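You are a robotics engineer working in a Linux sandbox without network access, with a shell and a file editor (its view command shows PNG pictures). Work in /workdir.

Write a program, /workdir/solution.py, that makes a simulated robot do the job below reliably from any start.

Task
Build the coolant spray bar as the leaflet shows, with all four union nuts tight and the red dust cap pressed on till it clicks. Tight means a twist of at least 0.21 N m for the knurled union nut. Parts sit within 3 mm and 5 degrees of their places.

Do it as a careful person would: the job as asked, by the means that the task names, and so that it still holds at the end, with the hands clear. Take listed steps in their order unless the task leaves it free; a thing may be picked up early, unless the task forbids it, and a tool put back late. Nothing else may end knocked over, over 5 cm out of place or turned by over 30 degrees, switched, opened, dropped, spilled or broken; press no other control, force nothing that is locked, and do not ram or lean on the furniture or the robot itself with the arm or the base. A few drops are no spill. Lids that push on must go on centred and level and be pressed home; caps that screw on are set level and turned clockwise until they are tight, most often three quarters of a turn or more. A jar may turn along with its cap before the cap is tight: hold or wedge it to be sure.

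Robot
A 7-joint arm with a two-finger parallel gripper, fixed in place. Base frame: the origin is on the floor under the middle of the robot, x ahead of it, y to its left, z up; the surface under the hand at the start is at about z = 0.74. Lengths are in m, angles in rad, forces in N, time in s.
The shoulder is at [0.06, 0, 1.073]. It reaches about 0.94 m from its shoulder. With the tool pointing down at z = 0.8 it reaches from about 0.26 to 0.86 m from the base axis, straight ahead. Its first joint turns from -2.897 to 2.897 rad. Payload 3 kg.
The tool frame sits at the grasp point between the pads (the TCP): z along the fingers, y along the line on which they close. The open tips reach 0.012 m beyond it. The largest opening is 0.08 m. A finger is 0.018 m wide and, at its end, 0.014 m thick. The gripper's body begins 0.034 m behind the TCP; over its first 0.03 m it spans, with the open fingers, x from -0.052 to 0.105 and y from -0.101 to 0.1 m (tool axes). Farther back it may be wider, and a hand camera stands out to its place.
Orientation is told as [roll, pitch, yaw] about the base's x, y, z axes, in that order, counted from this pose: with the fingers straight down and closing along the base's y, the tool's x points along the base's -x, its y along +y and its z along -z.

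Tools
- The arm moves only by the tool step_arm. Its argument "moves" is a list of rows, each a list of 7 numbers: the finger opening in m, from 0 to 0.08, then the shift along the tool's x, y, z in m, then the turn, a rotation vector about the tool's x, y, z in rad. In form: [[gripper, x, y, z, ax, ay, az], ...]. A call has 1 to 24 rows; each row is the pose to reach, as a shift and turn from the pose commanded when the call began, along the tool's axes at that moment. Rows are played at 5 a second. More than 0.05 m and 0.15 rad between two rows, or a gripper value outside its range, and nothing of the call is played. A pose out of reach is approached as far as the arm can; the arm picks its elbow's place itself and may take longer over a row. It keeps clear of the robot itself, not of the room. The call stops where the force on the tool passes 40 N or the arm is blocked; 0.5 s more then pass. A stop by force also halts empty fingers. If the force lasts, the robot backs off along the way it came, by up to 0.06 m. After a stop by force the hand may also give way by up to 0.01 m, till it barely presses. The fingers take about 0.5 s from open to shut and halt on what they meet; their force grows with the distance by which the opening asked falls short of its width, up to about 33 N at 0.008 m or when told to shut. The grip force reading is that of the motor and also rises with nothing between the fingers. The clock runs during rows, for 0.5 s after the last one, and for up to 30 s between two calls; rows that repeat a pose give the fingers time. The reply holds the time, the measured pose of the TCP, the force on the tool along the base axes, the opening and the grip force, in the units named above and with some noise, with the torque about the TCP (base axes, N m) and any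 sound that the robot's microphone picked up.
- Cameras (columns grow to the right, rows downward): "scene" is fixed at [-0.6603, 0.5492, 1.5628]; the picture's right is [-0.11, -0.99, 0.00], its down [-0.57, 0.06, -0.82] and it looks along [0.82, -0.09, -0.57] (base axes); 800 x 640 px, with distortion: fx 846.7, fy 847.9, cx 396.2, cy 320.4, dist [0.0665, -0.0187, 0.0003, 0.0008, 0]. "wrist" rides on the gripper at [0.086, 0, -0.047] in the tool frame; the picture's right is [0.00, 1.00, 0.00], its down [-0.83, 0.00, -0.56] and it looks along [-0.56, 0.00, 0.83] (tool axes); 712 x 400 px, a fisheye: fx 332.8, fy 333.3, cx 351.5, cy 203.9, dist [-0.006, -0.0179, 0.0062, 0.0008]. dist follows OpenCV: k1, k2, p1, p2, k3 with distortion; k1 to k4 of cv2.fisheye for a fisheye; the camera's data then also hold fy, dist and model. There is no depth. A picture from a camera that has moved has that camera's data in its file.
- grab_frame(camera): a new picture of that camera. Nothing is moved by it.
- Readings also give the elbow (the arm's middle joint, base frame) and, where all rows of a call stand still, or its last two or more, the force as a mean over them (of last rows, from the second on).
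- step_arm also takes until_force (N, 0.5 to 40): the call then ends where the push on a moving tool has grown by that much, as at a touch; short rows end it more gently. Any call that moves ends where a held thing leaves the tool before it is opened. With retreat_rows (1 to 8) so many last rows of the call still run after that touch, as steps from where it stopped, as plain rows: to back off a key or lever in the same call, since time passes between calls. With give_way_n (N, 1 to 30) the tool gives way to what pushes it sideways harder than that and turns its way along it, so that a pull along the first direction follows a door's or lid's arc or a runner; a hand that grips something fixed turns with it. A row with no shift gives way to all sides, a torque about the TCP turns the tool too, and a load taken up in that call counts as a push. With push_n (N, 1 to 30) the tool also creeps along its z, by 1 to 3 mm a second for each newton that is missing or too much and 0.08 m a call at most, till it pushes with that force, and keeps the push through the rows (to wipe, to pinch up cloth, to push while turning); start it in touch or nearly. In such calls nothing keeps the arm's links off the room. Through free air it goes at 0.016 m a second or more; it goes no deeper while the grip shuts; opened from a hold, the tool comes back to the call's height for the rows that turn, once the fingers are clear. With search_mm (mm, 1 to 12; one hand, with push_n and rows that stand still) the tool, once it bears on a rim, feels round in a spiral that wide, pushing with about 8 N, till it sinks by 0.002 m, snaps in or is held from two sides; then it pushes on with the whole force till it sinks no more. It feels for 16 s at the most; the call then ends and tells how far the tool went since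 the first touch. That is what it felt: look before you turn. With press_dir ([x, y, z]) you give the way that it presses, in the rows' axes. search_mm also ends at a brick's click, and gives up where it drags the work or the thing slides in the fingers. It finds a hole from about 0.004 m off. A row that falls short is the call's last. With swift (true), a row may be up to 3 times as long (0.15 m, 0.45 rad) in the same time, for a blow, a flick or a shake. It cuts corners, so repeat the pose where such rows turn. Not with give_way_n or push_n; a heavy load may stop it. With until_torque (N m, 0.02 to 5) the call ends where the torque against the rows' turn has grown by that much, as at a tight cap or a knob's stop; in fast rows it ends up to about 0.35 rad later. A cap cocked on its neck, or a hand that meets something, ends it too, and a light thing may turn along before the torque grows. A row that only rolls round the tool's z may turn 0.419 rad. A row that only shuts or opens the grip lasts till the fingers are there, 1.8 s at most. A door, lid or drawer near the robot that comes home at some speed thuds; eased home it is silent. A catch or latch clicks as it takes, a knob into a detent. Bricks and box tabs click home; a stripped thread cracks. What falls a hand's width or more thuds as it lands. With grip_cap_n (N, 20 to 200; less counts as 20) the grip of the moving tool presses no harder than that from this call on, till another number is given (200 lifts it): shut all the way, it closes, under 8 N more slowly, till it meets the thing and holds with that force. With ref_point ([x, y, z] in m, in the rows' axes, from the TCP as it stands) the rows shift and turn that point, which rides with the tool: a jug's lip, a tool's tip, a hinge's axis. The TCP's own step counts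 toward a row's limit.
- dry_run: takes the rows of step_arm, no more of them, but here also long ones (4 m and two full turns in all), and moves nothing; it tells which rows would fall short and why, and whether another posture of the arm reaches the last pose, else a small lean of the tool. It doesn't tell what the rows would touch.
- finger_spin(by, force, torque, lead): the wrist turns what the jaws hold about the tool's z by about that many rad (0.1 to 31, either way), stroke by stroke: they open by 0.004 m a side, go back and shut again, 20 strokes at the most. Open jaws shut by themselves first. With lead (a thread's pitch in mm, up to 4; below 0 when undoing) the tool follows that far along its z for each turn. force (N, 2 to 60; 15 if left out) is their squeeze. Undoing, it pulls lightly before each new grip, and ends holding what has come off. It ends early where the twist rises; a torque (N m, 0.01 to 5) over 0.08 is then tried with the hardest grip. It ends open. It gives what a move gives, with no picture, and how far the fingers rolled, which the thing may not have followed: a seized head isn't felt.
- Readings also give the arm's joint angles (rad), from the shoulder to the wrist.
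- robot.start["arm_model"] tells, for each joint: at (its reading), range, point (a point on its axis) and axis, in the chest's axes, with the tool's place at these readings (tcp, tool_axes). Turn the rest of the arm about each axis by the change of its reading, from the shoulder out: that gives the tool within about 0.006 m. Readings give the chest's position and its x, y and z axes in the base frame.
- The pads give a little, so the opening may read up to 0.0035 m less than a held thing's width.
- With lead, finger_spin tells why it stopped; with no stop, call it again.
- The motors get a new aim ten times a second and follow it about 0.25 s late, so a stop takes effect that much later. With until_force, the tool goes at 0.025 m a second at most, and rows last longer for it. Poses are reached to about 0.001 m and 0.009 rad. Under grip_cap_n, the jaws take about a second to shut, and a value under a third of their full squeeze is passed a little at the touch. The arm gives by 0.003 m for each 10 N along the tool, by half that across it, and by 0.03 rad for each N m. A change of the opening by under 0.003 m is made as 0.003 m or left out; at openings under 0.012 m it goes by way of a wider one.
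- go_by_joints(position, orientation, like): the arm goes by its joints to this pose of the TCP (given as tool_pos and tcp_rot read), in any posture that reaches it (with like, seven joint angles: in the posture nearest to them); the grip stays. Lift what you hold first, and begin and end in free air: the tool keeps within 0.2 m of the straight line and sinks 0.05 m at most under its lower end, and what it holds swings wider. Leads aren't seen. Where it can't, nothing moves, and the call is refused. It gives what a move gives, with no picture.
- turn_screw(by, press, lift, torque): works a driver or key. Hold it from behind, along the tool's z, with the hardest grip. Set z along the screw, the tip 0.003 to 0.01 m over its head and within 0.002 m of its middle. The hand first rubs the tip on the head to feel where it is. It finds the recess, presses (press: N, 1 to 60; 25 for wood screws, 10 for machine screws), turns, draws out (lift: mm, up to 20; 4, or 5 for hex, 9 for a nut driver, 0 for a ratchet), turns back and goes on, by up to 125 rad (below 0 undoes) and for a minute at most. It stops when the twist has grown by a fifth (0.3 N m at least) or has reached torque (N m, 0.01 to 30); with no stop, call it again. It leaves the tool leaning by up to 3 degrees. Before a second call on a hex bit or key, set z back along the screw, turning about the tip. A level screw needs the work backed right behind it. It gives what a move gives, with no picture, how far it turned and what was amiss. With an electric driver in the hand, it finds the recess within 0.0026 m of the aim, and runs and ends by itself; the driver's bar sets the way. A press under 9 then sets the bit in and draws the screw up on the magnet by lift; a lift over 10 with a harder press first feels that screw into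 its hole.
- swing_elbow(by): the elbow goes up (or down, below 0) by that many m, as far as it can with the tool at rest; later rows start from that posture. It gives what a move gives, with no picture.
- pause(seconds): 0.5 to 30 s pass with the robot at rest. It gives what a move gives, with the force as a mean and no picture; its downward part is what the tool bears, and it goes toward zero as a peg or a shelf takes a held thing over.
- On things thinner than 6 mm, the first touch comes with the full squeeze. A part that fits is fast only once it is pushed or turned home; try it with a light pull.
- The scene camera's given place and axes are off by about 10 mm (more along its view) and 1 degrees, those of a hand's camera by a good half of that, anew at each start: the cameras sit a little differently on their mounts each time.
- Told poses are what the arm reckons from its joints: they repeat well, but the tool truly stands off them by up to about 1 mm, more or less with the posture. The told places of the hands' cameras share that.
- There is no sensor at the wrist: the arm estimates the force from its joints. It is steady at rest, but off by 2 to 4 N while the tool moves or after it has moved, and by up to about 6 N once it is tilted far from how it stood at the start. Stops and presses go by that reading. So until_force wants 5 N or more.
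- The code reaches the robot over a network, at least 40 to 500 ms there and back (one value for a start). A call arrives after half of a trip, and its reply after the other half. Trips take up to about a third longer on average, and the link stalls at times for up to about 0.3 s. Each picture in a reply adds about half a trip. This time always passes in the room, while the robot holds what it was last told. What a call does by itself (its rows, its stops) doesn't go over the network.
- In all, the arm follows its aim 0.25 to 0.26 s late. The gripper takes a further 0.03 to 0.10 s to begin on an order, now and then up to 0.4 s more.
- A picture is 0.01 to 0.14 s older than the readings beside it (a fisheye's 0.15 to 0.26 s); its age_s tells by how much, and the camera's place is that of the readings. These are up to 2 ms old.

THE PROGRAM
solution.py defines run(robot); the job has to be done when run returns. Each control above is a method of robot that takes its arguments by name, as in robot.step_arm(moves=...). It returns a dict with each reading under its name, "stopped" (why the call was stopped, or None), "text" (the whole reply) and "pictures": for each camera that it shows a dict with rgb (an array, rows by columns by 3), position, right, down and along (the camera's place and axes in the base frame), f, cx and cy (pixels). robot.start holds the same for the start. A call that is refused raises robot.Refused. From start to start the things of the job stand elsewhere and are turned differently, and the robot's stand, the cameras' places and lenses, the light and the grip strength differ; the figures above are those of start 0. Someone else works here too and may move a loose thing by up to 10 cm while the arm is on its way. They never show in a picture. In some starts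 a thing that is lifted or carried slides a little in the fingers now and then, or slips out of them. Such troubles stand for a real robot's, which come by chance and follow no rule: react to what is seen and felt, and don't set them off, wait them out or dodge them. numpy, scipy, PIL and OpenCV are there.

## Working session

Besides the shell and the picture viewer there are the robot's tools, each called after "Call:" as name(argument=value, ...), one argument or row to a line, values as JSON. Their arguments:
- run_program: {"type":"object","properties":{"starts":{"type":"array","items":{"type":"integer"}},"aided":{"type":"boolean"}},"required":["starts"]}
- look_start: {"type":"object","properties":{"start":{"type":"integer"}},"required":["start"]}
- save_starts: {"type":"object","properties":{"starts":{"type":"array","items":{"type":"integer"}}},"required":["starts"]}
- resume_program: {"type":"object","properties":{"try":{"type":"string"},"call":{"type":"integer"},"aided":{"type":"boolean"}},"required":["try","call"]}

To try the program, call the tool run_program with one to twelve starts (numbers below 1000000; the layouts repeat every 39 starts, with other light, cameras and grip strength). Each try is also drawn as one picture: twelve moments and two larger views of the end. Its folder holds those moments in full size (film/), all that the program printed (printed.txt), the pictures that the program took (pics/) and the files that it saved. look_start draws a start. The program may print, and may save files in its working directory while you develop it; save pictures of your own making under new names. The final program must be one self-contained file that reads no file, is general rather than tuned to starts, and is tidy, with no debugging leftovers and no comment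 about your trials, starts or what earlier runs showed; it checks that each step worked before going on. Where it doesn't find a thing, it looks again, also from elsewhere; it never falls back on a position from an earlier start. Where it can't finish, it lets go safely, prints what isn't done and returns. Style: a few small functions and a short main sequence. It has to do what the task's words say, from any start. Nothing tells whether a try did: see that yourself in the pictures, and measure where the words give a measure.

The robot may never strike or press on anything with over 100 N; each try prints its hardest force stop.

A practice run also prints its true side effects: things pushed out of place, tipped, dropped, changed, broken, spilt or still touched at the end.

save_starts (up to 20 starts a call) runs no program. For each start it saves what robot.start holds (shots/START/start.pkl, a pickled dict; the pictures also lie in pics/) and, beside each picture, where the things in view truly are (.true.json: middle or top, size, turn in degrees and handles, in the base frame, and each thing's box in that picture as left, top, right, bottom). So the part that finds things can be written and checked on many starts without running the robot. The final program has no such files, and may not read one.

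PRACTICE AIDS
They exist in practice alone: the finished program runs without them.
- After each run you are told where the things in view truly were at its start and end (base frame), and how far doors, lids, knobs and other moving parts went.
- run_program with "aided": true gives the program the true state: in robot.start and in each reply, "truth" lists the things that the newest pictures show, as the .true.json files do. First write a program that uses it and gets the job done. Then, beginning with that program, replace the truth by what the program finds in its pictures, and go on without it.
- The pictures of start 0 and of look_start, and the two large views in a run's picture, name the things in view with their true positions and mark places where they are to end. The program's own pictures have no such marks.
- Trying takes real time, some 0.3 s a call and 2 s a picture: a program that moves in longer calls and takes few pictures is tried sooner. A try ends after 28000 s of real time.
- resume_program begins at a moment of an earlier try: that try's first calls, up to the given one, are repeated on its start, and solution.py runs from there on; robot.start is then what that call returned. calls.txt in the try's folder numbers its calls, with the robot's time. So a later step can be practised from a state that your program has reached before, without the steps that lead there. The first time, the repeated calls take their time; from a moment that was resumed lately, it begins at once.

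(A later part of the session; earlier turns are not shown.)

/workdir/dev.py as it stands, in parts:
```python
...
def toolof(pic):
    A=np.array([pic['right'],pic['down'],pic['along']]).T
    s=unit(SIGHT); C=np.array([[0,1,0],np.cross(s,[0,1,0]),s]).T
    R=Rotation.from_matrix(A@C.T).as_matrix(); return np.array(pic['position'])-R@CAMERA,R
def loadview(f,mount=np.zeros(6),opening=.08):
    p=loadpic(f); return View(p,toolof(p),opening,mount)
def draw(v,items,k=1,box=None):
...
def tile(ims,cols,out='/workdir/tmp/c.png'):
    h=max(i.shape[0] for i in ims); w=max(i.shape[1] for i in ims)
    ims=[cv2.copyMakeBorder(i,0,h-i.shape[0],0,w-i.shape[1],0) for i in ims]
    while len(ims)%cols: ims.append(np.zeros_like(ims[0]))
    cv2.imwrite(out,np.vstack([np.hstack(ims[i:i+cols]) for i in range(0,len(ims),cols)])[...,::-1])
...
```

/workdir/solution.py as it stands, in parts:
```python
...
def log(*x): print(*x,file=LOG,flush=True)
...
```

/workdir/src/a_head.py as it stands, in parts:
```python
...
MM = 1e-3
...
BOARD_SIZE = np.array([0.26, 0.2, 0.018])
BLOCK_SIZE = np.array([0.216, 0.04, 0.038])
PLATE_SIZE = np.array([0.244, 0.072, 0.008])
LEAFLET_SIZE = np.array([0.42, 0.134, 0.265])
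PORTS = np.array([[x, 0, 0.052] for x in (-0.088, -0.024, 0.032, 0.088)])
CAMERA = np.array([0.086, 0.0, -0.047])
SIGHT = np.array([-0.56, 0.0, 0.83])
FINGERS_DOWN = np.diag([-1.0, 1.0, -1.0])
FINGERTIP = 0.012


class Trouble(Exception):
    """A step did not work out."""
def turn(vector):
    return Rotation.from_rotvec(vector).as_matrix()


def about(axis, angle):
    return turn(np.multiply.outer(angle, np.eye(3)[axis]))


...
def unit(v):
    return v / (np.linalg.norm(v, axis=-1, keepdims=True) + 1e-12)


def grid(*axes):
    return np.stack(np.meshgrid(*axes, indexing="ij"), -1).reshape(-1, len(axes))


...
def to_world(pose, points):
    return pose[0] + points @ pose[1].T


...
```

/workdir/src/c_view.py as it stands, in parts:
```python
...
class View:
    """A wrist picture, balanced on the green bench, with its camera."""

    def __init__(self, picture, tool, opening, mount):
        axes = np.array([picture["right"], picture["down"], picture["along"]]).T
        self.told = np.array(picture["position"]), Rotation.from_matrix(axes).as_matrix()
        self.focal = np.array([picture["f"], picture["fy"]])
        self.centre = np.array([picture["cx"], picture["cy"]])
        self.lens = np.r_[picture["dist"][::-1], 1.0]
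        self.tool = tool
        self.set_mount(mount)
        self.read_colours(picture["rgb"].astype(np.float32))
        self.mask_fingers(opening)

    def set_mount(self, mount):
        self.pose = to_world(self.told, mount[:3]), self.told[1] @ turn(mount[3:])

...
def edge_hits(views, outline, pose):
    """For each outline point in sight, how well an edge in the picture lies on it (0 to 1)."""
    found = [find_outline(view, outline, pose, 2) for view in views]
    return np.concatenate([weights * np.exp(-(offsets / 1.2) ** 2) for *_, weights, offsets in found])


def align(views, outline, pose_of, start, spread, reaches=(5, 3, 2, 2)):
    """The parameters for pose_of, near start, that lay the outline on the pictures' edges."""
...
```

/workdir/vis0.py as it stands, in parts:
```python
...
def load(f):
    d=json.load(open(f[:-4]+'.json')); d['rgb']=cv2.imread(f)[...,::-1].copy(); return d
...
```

```bash
cd /workdir; cat > src/b_shape.py <<'E'

# ---------------------------------------------------------------- shapes

# Half sections (radius, height in mm) of the turned parts: round the outside from foot to top, then back inside.
INSERT = [(0, 0), (5.75, 0), (5.75, 13), (9, 13), (9, 22), (5.5, 22), (5, 15), (0, 15)]
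SECTIONS = {
    "port": [(11, -14), (11, -1), (10, 0), (6.7, 0), (6.4, -1), (6.4, -14)],
    "valve": INSERT,
    "strainer": INSERT,
    "tail": [(3, 0), (4.5, 0), (4.5, 4), (9, 4), (9, 6.5), (5.8, 6.5), (5.8, 40), (5.3, 43), (3.8, 43)],
    "jet": [(0, 0), (4.5, 0), (4.5, 4), (9, 4), (9, 6.5), (6, 6.5), (6, 20.5), (3, 24), (0, 24)],
    "nut": [(11.2, 0), (14, 0), (15, 5), (15, 18.5), (11, 23), (6.75, 23), (6.75, 20.5), (11.2, 20.5)],
    "cap": [(6.3, 0), (8.3, 0), (8.3, 18), (0, 18), (0, 16.5), (6.3, 16.5)],
}
RING = np.linspace(0, 2 * np.pi, 28, endpoint=False)


def polygon_edges(corners, spacing=0.006):
    points, tangents = [], []
    for a, b in zip(corners, np.roll(corners, -1, 0)):
        count = int(np.linalg.norm(b - a) / spacing)
        points.append(np.linspace(a, b, count + 2)[1:-1])
        tangents.append(np.tile(unit(b - a), (count, 1)))
    return np.vstack(points), np.vstack(tangents)


def top_edges(size):
    return polygon_edges(np.array([[-1, -1, 2], [1, -1, 2], [1, 1, 2], [-1, 1, 2]]) * size / 2)


def board_outline(eye):
    return top_edges(BOARD_SIZE)


def leaflet_outline(eye):
    return polygon_edges(np.array([[-0.5, 0, 0], [0.5, 0, 0], [0.5, 1, 1], [-0.5, 1, 1]]) * LEAFLET_SIZE, 0.012)


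def sight_lines(points, eye):
    return points[:, None] + unit(eye - points)[:, None] * np.geomspace(0.7, 60, 36)[:, None] * MM


def revolve(profile, angles):
    return np.stack([profile[:, 0] * np.cos(angles), profile[:, 0] * np.sin(angles), profile[:, 1]], 1)


class Turned:
    """A solid of revolution about its z axis, with the edges that it shows to an eye."""

    def __init__(self, section):
        self.section = np.array(section) * MM
        self.radius, self.height = self.section.max(0)
        sides = unit(np.roll(self.section, -1, 0) - self.section)
        sharp = ((sides * np.roll(sides, 1, 0)).sum(1) < 0.9) & (self.section[:, 0] > 0)
        angles = np.tile(RING, sharp.sum())
        self.rims = (revolve(np.repeat(self.section[sharp], len(RING), 0), angles),
                     np.c_[-np.sin(angles), np.cos(angles), 0 * angles])
        profile, slopes = polygon_edges(self.section, 1.2 * MM)
        self.flanks = profile[slopes[:, 1] > 0.1], slopes[slopes[:, 1] > 0.1]
        self.solid = np.zeros((1000, 200), np.uint8)
        cv2.fillPoly(self.solid, [np.int32(self.section * 1e4 + [0, 200.5])], 1)
        self.solid = cv2.erode(self.solid, np.ones((3, 3)))

    def contains(self, points):
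        radius = np.clip(np.hypot(points[..., 0], points[..., 1]) * 1e4 + 0.5, 0, 199)
        return self.solid[np.clip(points[..., 2] * 1e4 + 200.5, 0, 999).astype(int), radius.astype(int)] > 0

    def __call__(self, eye):
        profile, slopes = self.flanks
        graze = (profile[:, 0] + slopes[:, 0] / slopes[:, 1] * (eye[2] - profile[:, 1])) / np.hypot(*eye[:2])
        profile, slopes, graze = (a[abs(graze) < 1] for a in (profile, slopes, graze))
        sides = [np.arctan2(eye[1], eye[0]) + sign * np.arccos(graze) for sign in (-1, 1)]
        points, tangents = map(np.vstack, zip(self.rims, *[(revolve(profile, a), revolve(slopes, a)) for a in sides]))
        shown = ~self.contains(sight_lines(points, eye)).any(1)
        return points[shown], tangents[shown]


SHAPES = {kind: Turned(section) for kind, section in SECTIONS.items()}


def bar_outline(eye):
    pieces = [top_edges(BLOCK_SIZE), top_edges(PLATE_SIZE)]
    for port in PORTS:
        points, tangents = SHAPES["port"](eye - port)
        pieces.append((points + port, tangents))
    points, tangents = map(np.vstack, zip(*pieces))
    lines = sight_lines(points, eye)
    hidden = (abs(lines) < BLOCK_SIZE * [0.5, 0.5, 1]).all(2).any(1)
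    return points[~hidden], tangents[~hidden]
E
cat > src/f_arm.py <<'E'

# ---------------------------------------------------------------- the arm

def bearing_of(points):
    return np.arctan2(points[..., 1], points[..., 0] - SHOULDER[0])


def reach_of(points):
    return np.hypot(points[..., 1], points[..., 0] - SHOULDER[0])


def polar(bearing, reach, height):
    return np.stack(np.broadcast_arrays(SHOULDER[0] + reach * np.cos(bearing), reach * np.sin(bearing), height), -1)


def attitude(angles):
    """The tool's rotation matrix for its roll, pitch and yaw."""
    return Rotation.from_euler("xyz", angles).as_matrix() @ FINGERS_DOWN


def stance_of(position, rotation):
    """Position, roll, pitch and yaw, the yaw counted so that the wrist can turn through it."""
    stance = np.concatenate([position, Rotation.from_matrix(rotation @ FINGERS_DOWN).as_euler("xyz")], -1)
    lowest = bearing_of(position) - 0.75 * np.pi
    stance[..., 5] = lowest + (stance[..., 5] - lowest) % (2 * np.pi)
    return stance


class Kinematics:
    def __init__(self, start):
        model, chest = start["arm_model"], np.array(start["chest position"])
        self.zero, self.limits = np.array(model["at"]), np.array(model["range"]).T
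        self.points, self.axes = np.array(model["point"]) + chest, unit(np.array(model["axis"]))
        self.tool = np.array(model["tcp"]) + chest, np.array(model["tool_axes"]).T

    def forward(self, joints):
        rotation, shift, points, axes = np.tile(np.eye(3), (len(joints), 1, 1)), 0, [], []
        for point, axis, angles in zip(self.points, self.axes, (joints - self.zero).T):
            points.append(rotation @ point + shift)
            axes.append(rotation @ axis)
            rotation = rotation @ turn(axis * angles[:, None])
            shift = points[-1] - rotation @ point
        return rotation @ self.tool[0] + shift, rotation @ self.tool[1], np.stack(points, 1), np.stack(axes, 1)

    def solve(self, stances):
        """Elbow-up joint angles for the stances, and the room they leave to the limits (below 0: out of reach)."""
        rest = np.tile([0, 0.6, 0, 1.7, 0, 0.8, 0], (len(stances), 1))
        rest[:, 0] = bearing_of(stances)
        rest[:, 6] = np.clip(rest[:, 0] - stances[:, 5], *self.limits[:, 6])
        joints, wanted = rest.copy(), attitude(stances[:, 3:])
        for pull in [0.3] * 22 + [0] * 10:
            position, rotation, points, axes = self.forward(joints)
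            twist = Rotation.from_matrix(wanted @ rotation.swapaxes(1, 2)).as_rotvec()
            error = np.c_[stances[:, :3] - position, 0.3 * twist][..., None]
            slopes = np.concatenate([np.cross(axes, position[:, None] - points), 0.3 * axes], 2)
            drift = ((rest - joints) * pull * [1, 0.1, 1, 0.1, 0.15, 0.15, 0.05])[..., None]
            gain = slopes.swapaxes(1, 2) @ slopes + 3e-4 * np.eye(6)
            step = (drift + slopes @ np.linalg.solve(gain, error - slopes.swapaxes(1, 2) @ drift))[..., 0]
            joints = np.clip(joints + step / np.maximum(1, abs(step).max(1, keepdims=True) / 0.4), *self.limits)
        room = np.minimum(joints - self.limits[0], self.limits[1] - joints).min(1)
        return joints, np.where(np.linalg.norm(error, axis=(1, 2)) < MM, room, -1)


class Arm:
    """The robot's controls, with its latest readings."""

    def __init__(self, robot):
        self.robot, self.kinematics = robot, Kinematics(robot.start)
        self.opening, self.mount = WIDE_OPEN, np.zeros(6)
        self.read(robot.start)

    def read(self, reply):
        self.reply, self.width, self.joints = reply, reply["grip_width"], np.array(reply["joint angles"])
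        self.pose = np.array(reply["tool_pos"]), attitude(reply["tcp_rot"])
        self.stance = stance_of(*self.pose)
        self.stance[5] += 2 * np.pi * round((self.joints[0] - self.joints[6] - self.stance[5]) / (2 * np.pi))
        return reply["stopped"]

    def play(self, shifts, twists=0.0, **guards):
        """Plays shifts and turns given along the base axes; tells why the arm stopped, if it did."""
        shifts, twists = np.broadcast_arrays(np.array(shifts, float), twists)
        rows = np.c_[np.full(len(shifts), self.opening), shifts @ self.pose[1], twists @ self.pose[1]]
        return self.read(self.robot.step_arm(moves=rows.tolist(), **guards))

    def follow(self, stances, **guards):
        """Goes through the stances, one a row, and rests at the last."""
        stances = np.vstack([stances, stances[-1]])
        for rows in np.array_split(stances, -(-len(stances) // 24)):
            twists = Rotation.from_matrix(attitude(rows[:, 3:]) @ self.pose[1].T).as_rotvec()
            if self.play(rows[:, :3] - self.pose[0], twists, **guards):
                raise Trouble(f"the arm was stopped: {self.reply['stopped']}")

    def shift(self, vector, step=0.02, **guards):
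        count = int(np.clip(np.ceil(np.linalg.norm(vector) / step), 1, 24))
        return self.play(np.linspace(0, vector, count + 1)[1:], **guards)

    def grip(self, opening, **options):
        self.opening = opening
        self.play(np.zeros((2, 3)), **options)

    def look(self):
        return View(self.robot.grab_frame(camera="wrist")["pictures"]["wrist"], self.width, self.mount)
E
python3 - <<'E'
import re
s=open('/workdir/src/a_head.py').read()
s=s.replace('CAMERA = np.array([0.086, 0.0, -0.047])\nSIGHT = np.array([-0.56, 0.0, 0.83])\n','SHOULDER = np.array([0.06, 0.0, 1.073])\nCAMERA = (np.array([0.086, 0.0, -0.047]), np.array([[0, -0.8268, -0.5625], [1, 0, 0], [0, -0.5625, 0.8268]]))\n')
s=s.replace('FINGERTIP = 0.012\n','FINGERTIP = 0.012\nWIDE_OPEN = 0.08\n')
open('/workdir/src/a_head.py','w').write(s)
s=open('/workdir/src/c_view.py').read()
s=s.replace('def __init__(self, picture, tool, opening, mount):','def __init__(self, picture, opening, mount):')
s=s.replace('        self.tool = tool\n','        rotation = self.told[1] @ CAMERA[1].T\n        self.tool = self.told[0] - rotation @ CAMERA[0], rotation\n')
open('/workdir/src/c_view.py','w').write(s)
s=open('/workdir/dev.py').read()
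s=re.sub(r'def toolof.*?def loadview','def loadview',s,flags=re.S).replace('View(p,toolof(p),opening,mount)','View(p,opening,mount)').replace('[a-h]_*','[a-y]_*')
open('/workdir/dev.py','w').write(s)
E
python3 - <<'E'
import sys; sys.path.insert(0,'/workdir')
from dev import *
for s in (0,7,20,33):
    S=pickle.load(open(f'/workdir/shots/{s}/start.pkl','rb')); v=View(S['pictures']['wrist'],.08,np.zeros(6))
    print((v.tool[0]-S['tool_pos'])*1e3, Rotation.from_matrix(v.tool[1]@attitude(S['tcp_rot']).T).as_rotvec()*1e3)
K=Kinematics(S); g=grid(np.linspace(.3,.9,13),np.radians([-50,-25,0,25,50]),np.radians(np.arange(-120,240,30)))
st=np.c_[polar(.5,g[:,0],.76),0*g[:,0],g[:,1],g[:,2]+.5]
t=time.time(); q,room=K.solve(st); print(len(st),time.time()-t)
print((room>.25).reshape(13,5,12).sum(2).T)
t=time.time()
for i in range(100): SHAPES['tail'](np.array([.1,.05,.1]))
print(time.time()-t)
E
```

```text
[ 0.1301 -0.7071 -0.0453] [-0.8213  0.3643  0.1113]
[-0.1426  0.5823  0.5049] [-0.294  -1.2206  1.1172]
[-0.5103 -0.476   0.1808] [0.0685 0.2215 1.0786]
[0.5662 0.1693 0.438 ] [-1.4677  0.7211 -0.7173]
780 0.10817885398864746
[[ 5  6  6  6  6  5  5  3  4  4  3  3  0]
 [ 5  5  6  6  7  8  8  8  9  7  5  3  0]
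 [ 0  0 10 10 10 10 10 10 10 10 10  0  0]
 [ 7  7  9  9 11 11 11 11 11  8  4  2  0]
 [ 7  9  9  9  9  9  9  6  5  5  3  2  0]]
0.03699541091918945
```

```bash
cd /workdir; cat runs/005_start27/solution.py | tail -30; python3 - <<'E'
import sys; sys.path.insert(0,'/workdir')
from dev import *
for s in (27,15):
    L=pickle.load(open(f'/workdir/runs/005_start{s}/log.pkl','rb'))
    print(type(L),len(L),[type(x) for x in L[0]] if isinstance(L[0],(list,tuple)) else L[0].keys())
E
```

```text
            s.last=s.r.step_arm(moves=[[float(x) for x in r] for r in rows],**kw); s.g=g
            if s.last['stopped']:
                print('stopped',s.last['stopped']); s.sync(); return s.last
            s.p=s.p+s.R@d*m/n; s.R=s.R@Rot.from_rotvec(w*m/n).as_matrix()
            if m==n: return s.last
    def joints(s,p,R,**kw):
        s.last=s.r.go_by_joints(position=[float(x) for x in p],orientation=rpy(R),**kw); s.p=np.array(p,float); s.R=R
        return s.last
    def pic(s,cam='wrist'):
        return s.r.grab_frame(camera=cam)
def run(robot):
    a=Arm(robot)
    T=robot.start['truth']
    B=[t for t in T if t['name']=='spray bar body'][0]
    c=np.array(B['centre']); b=np.arctan2(c[1],c[0]-.06)
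    log=[]
    def shot():
        r=a.pic(); log.append(dict(pic=r['pictures']['wrist'],last={k:v for k,v in a.last.items() if k not in('pictures','truth')},truth=r['truth']))
    for dy,pit,dist in [(0,0,.2),(1.2,0,.17),(-1.2,0,.17),(0,-.5,.2),(-1.2,.5,.2),(1.2,.5,.2),(2.2,0.3,.15),(-2.2,0.3,.15),(0.6,0.3,.13)]:
        R=down(b+dy,pit)
        tgt=c+[0,0,.026]
        p=tgt-R@(np.array([.086,0,-.047])+dist*np.array([-.56,0,.83]))
        p[2]=max(p[2],.84)
        a.move(p,R,hold=2); shot()
    a.move([a.p[0],a.p[1],.9],down(b))
    for g in (0.08,.05,.03,.018,.0):
        a.move(g=g,hold=5); shot()
    r=robot.grab_frame(camera='scene')
    pickle.dump(log,open('log.pkl','wb'))
    print(robot.dry_run(moves=[[.08,-.5,0,0,0,0,0]]))
<class 'list'> 14 dict_keys(['pic', 'last', 'truth'])
<class 'list'> 14 dict_keys(['pic', 'last', 'truth'])
```

```bash
cd /workdir; python3 - <<'E'
import sys; sys.path.insert(0,'/workdir')
from dev import *
for s in (27,15):
    L=pickle.load(open(f'/workdir/runs/005_start{s}/log.pkl','rb'))
    for l in L:
        v=View(l['pic'],.08,np.zeros(6)); S=l['last']; R=attitude(S['tcp_rot'])
        print(((v.tool[0]-S['tool_pos'])@R*1e3).round(2), (Rotation.from_matrix(v.tool[1]@R.T).as_rotvec()@R*1e3).round(1))
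E
```

```text
[ 0.08  0.93 -0.14] [-0.2  2.  -0.2]
[-0.91  0.31 -0.41] [-0.8 -1.   1.4]
[ 0.31 -0.09 -0.09] [ 0.   1.3 -0.5]
[-0.03  0.69 -0.13] [0.2 0.6 1. ]
[ 0.38 -0.01  0.1 ] [0.1 1.6 1.1]
[-1.18  0.61 -0.66] [-1.1 -0.7 -0.1]
[-1.2  -0.49 -0.74] [-0.  -1.5  2. ]
[ 0.55 -0.71  0.1 ] [0.3 1.8 1.1]
[ 0.4  -0.88 -0.02] [0.6 1.3 0.3]
[-0.04 -1.08 -0.27] [1.1 0.5 0.9]
[-0.04 -1.08 -0.27] [1.1 0.5 0.9]
[-0.04 -1.08 -0.17] [1.1 0.5 0.9]
[-0.04 -1.08 -0.27] [1.1 0.5 0.9]
[-0.04 -1.08 -0.17] [1.1 0.5 0.9]
[-0.87  0.08 -0.39] [-0.3 -0.7  0.4]
[-0.23 -1.12 -0.35] [ 0.6 -0.6  0. ]
[-0.38  0.81 -0.43] [-1.1 -0.3  0.4]
[-0.78 -0.06 -0.13] [-0.2 -1.1  1.1]
[-0.41  0.42 -0.7 ] [-0.6  1.2 -0.2]
[-0.47 -0.69 -0.27] [ 0.9 -0.8 -0.1]
[ 0.35 -0.41 -0.12] [ 1.   0.9 -0.3]
[-0.28  0.73 -0.09] [-0.7  1.2 -1. ]
[-0.26  0.69  0.28] [-0.8  0.4 -1.2]
[ 0.22  0.32 -0.41] [ 0.2  1.4 -0.4]
[ 0.22  0.33 -0.41] [ 0.1  1.4 -0.4]
[ 0.22  0.33 -0.41] [ 0.1  1.4 -0.4]
[ 0.22  0.33 -0.41] [ 0.1  1.4 -0.4]
[ 0.22  0.33 -0.41] [ 0.1  1.4 -0.4]
```

```bash
cd /workdir; python3 - <<'E'
import sys; sys.path.insert(0,'/workdir')
from dev import *
for s in (27,15):
    L=pickle.load(open(f'/workdir/runs/005_start{s}/log.pkl','rb'))
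    S0=pickle.load(open(f'/workdir/shots/{s}/start.pkl','rb')); K=Kinematics(S0)
    T=json.load(open(f'shots/{s}/pics/000_scene.true.json'))['things'][0]
    c=np.array(T['centre']); b=np.arctan2(c[1],c[0]-.06)
    for l,(dy,pit,dist) in zip(L,[(0,0,.2),(1.2,0,.17),(-1.2,0,.17),(0,-.5,.2),(-1.2,.5,.2),(1.2,.5,.2),(2.2,0.3,.15),(-2.2,0.3,.15),(0.6,0.3,.13)]):
        v=View(l['pic'],.08,np.zeros(6)); S=l['last']
        R=attitude([0,pit,b+dy]); p=c+[0,0,.026]-R@(np.array([.086,0,-.047])+dist*np.array([-.56,0,.83])); p[2]=max(p[2],.84)
        fk=K.forward(np.array([S['joint angles']]))[0][0]
        print('cam-cmd',((v.tool[0]-p)*1e3).round(2),'read-cmd',((S['tool_pos']-p)*1e3).round(2),'fk-read',((fk-S['tool_pos'])*1e3).round(2),'fk-cam',((fk-v.tool[0])*1e3).round(2))
E
```

```text
cam-cmd [-0.69  0.36  0.04] read-cmd [-0.03 -0.3  -0.1 ] fk-read [ 0.39 -0.47  0.28] fk-cam [ 1.06 -1.13  0.14]
cam-cmd [-0.48  0.92  0.41] read-cmd [0.12 0.17 0.  ] fk-read [-0.18 -0.27 -0.26] fk-cam [ 0.42 -1.02 -0.67]
cam-cmd [ 0.12 -0.34  0.09] read-cmd [ 0.43 -0.41  0.  ] fk-read [-0.45 -0.26 -0.39] fk-cam [-0.13 -0.33 -0.47]
cam-cmd [ 0.06  0.22 -0.04] read-cmd [ 0.54 -0.28 -0.17] fk-read [ 0.62 -0.29 -0.37] fk-cam [ 1.1  -0.79 -0.5 ]
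cam-cmd [-0.09 -0.1  -0.01] read-cmd [ 0.25 -0.27 -0.1 ] fk-read [-0.28  0.03 -0.18] fk-cam [ 0.07 -0.14 -0.27]
cam-cmd [-0.25  0.51  0.22] read-cmd [ 0.77 -0.55  0.2 ] fk-read [ 0.31 -0.06  0.35] fk-cam [ 1.34 -1.13  0.33]
cam-cmd [-0.86  0.95  0.51] read-cmd [0.37 0.17 0.15] fk-read [-0.15  0.25 -0.57] fk-cam [ 1.08 -0.53 -0.92]
cam-cmd [-0.62  0.12 -0.09] read-cmd [ 0.13 -0.37 -0.15] fk-read [-1.08  0.67 -0.35] fk-cam [-0.32  0.18 -0.41]
cam-cmd [ -6.97 -48.41  18.16] read-cmd [ -6.02 -48.49  18.02] fk-read [ 0.2  -0.18 -0.05] fk-cam [ 1.16 -0.26 -0.19]
cam-cmd [ 1.1   0.68 -0.11] read-cmd [ 0.52  0.02 -0.5 ] fk-read [ 0.01 -0.47 -0.45] fk-cam [-0.57 -1.12 -0.84]
cam-cmd [0.9  0.38 0.65] read-cmd [-0.06 -0.24  0.3 ] fk-read [ 0.56 -0.23  0.18] fk-cam [-0.4  -0.85 -0.17]
cam-cmd [0.15 0.51 0.63] read-cmd [-0.54 -0.04  0.2 ] fk-read [ 0.1  -0.22 -0.19] fk-cam [-0.59 -0.78 -0.62]
cam-cmd [0.32 0.21 1.02] read-cmd [-0.18 -0.16  0.53] fk-read [-0.86  0.59 -0.07] fk-cam [-1.36  0.22 -0.55]
cam-cmd [1.06 0.12 0.12] read-cmd [ 0.25  0.05 -0.3 ] fk-read [-0.2  -0.24 -0.49] fk-cam [-1.01 -0.31 -0.9 ]
cam-cmd [0.06 0.79 0.22] read-cmd [-0.39  0.03  0.2 ] fk-read [ 0.46 -0.3   0.12] fk-cam [ 0.02 -1.05  0.1 ]
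cam-cmd [-0.09  0.29  0.08] read-cmd [-0.47 -0.05 -0.15] fk-read [ 0.01  0.12 -0.27] fk-cam [-0.36 -0.23 -0.5 ]
cam-cmd [ 0.8  -0.16  0.05] read-cmd [0.04 0.05 0.05] fk-read [ 0.74 -0.82 -0.23] fk-cam [-0.02 -0.61 -0.23]
cam-cmd [ -4.85 -48.65  17.68] read-cmd [ -5.56 -48.73  18.02] fk-read [-0.02 -0.1  -0.73] fk-cam [-0.72 -0.19 -0.39]
```

```bash
cd /workdir; cat > tmp/t2.py <<'E'
import sys; sys.path.insert(0,'/workdir')
from dev import *
def calib(views,guess):
    def pose_of(x):
        for v in views: v.set_mount(x[4:])
        return np.array([x[0],x[1],BENCH+x[3]]),about(2,x[2])
    x=np.r_[guess,np.zeros(7)]
    x=align(views,bar_outline,pose_of,x,[.02,.02,.1,.001]+[.006]*3+[.015]*3,(16,12,8,5,3,2,2,2))
    return x,pose_of(x)
for s in (27,15):
    L=pickle.load(open(f'/workdir/runs/005_start{s}/log.pkl','rb'))[:9]
    T=json.load(open(f'shots/{s}/pics/000_scene.true.json'))['things'][0]
    for mode in ('cam','read'):
        V=[View(l['pic'],.08,np.zeros(6)) for l in L]
        if mode=='read':
            for v,l in zip(V,L):
                v.tool=np.array(l['last']['tool_pos']),attitude(l['last']['tcp_rot'])
                v.told=to_world(v.tool,CAMERA[0]),v.tool[1]@CAMERA[1]
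        t=time.time()
        x,pose=calib(V,[*T['centre'][:2],np.radians(T['yaw'])])
        print(s,mode,(x[:2]-T['centre'][:2])*1e3,x[3:]*1e3,edge_hits(V,bar_outline,pose).mean(),time.time()-t)
        D=np.array([align([v],bar_outline,lambda y:(pose[0]+y[:3],about(2,y[3])@pose[1]),np.zeros(4),[.003]*3+[.01],(3,2,2))*1e3 for v in V])
        print(D.T.round(2),D.std(0))
tile([draw(v,[(bar_outline,pose)],1.5) for v in V[:4]],2)
E
python3 tmp/t2.py
```

```text
27 cam [-0.9416  0.8001] [ -0.0902   0.4743   0.3365  -2.0389   4.8919  -4.087  -10.3429] 0.6617091675028591 0.4775116443634033
[[-0.34  0.29  0.2   0.1   0.03 -0.04 -0.14  0.15 -0.14]
 [ 0.1  -0.03 -0.09 -0.07 -0.09 -0.02 -0.11  0.32 -0.13]
 [-0.08  0.39  0.07 -0.09 -0.24 -0.08  0.15  0.07  0.01]
 [-0.4  -0.05  1.84 -2.6   0.46 -0.65 -0.09  0.52  0.95]] [0.1879 0.1341 0.1679 1.1604]
27 read [-0.0486  0.1937] [ 0.2128  0.4611  0.6677 -2.2214  4.3952 -5.1076 -3.1666] 0.6765300952429517 0.48416566848754883
[[-0.05  0.12 -0.13 -0.03 -0.03  0.31  0.   -0.04 -0.04]
 [ 0.17  0.03  0.16  0.09 -0.08 -0.04 -0.08 -0.04 -0.08]
 [ 0.02  0.04  0.27 -0.08 -0.46 -0.08 -0.17 -0.03 -0.14]
 [-0.32  0.15  0.75 -0.6   0.52 -0.85  1.17  0.58 -0.08]] [0.1211 0.0976 0.1836 0.6295]
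15 cam [-0.0284  0.0849] [-0.2194  0.1756  2.1847  1.0612  9.5607  2.338  -2.3046] 0.627102186527398 0.45113539695739746
[[-0.04  0.37  0.01  0.36 -0.04  0.02 -0.04  0.12 -0.57]
 [ 0.43 -0.25  0.26 -0.09 -0.05  0.03 -0.16  0.01 -0.33]
 [-0.35  0.17  0.29 -0.09  0.07 -0.4   0.32 -0.11 -0.57]
 [ 2.74 -2.07  0.76  3.28  0.72 -1.24 -1.14 -1.36  0.07]] [0.2596 0.2278 0.2973 1.7633]
15 read [-0.7188 -0.4272] [-0.3241  0.3584  2.3993  1.0663  9.3642  1.0497  3.4152] 0.6312711043589615 0.4841647148132324
[[ 0.19 -0.01  0.11  0.42  0.14  0.16 -0.02  0.04 -0.58]
 [ 0.34 -0.24  0.05 -0.03  0.05 -0.1  -0.04  0.39 -0.22]
 [-0.52  0.02  0.07 -0.23 -0.26 -0.27  0.27  0.12 -0.03]
 [ 3.52 -1.18  1.69  3.59  1.43 -1.23 -1.57 -1.57 -0.29]] [0.2566 0.2076 0.2303 1.9991]
```

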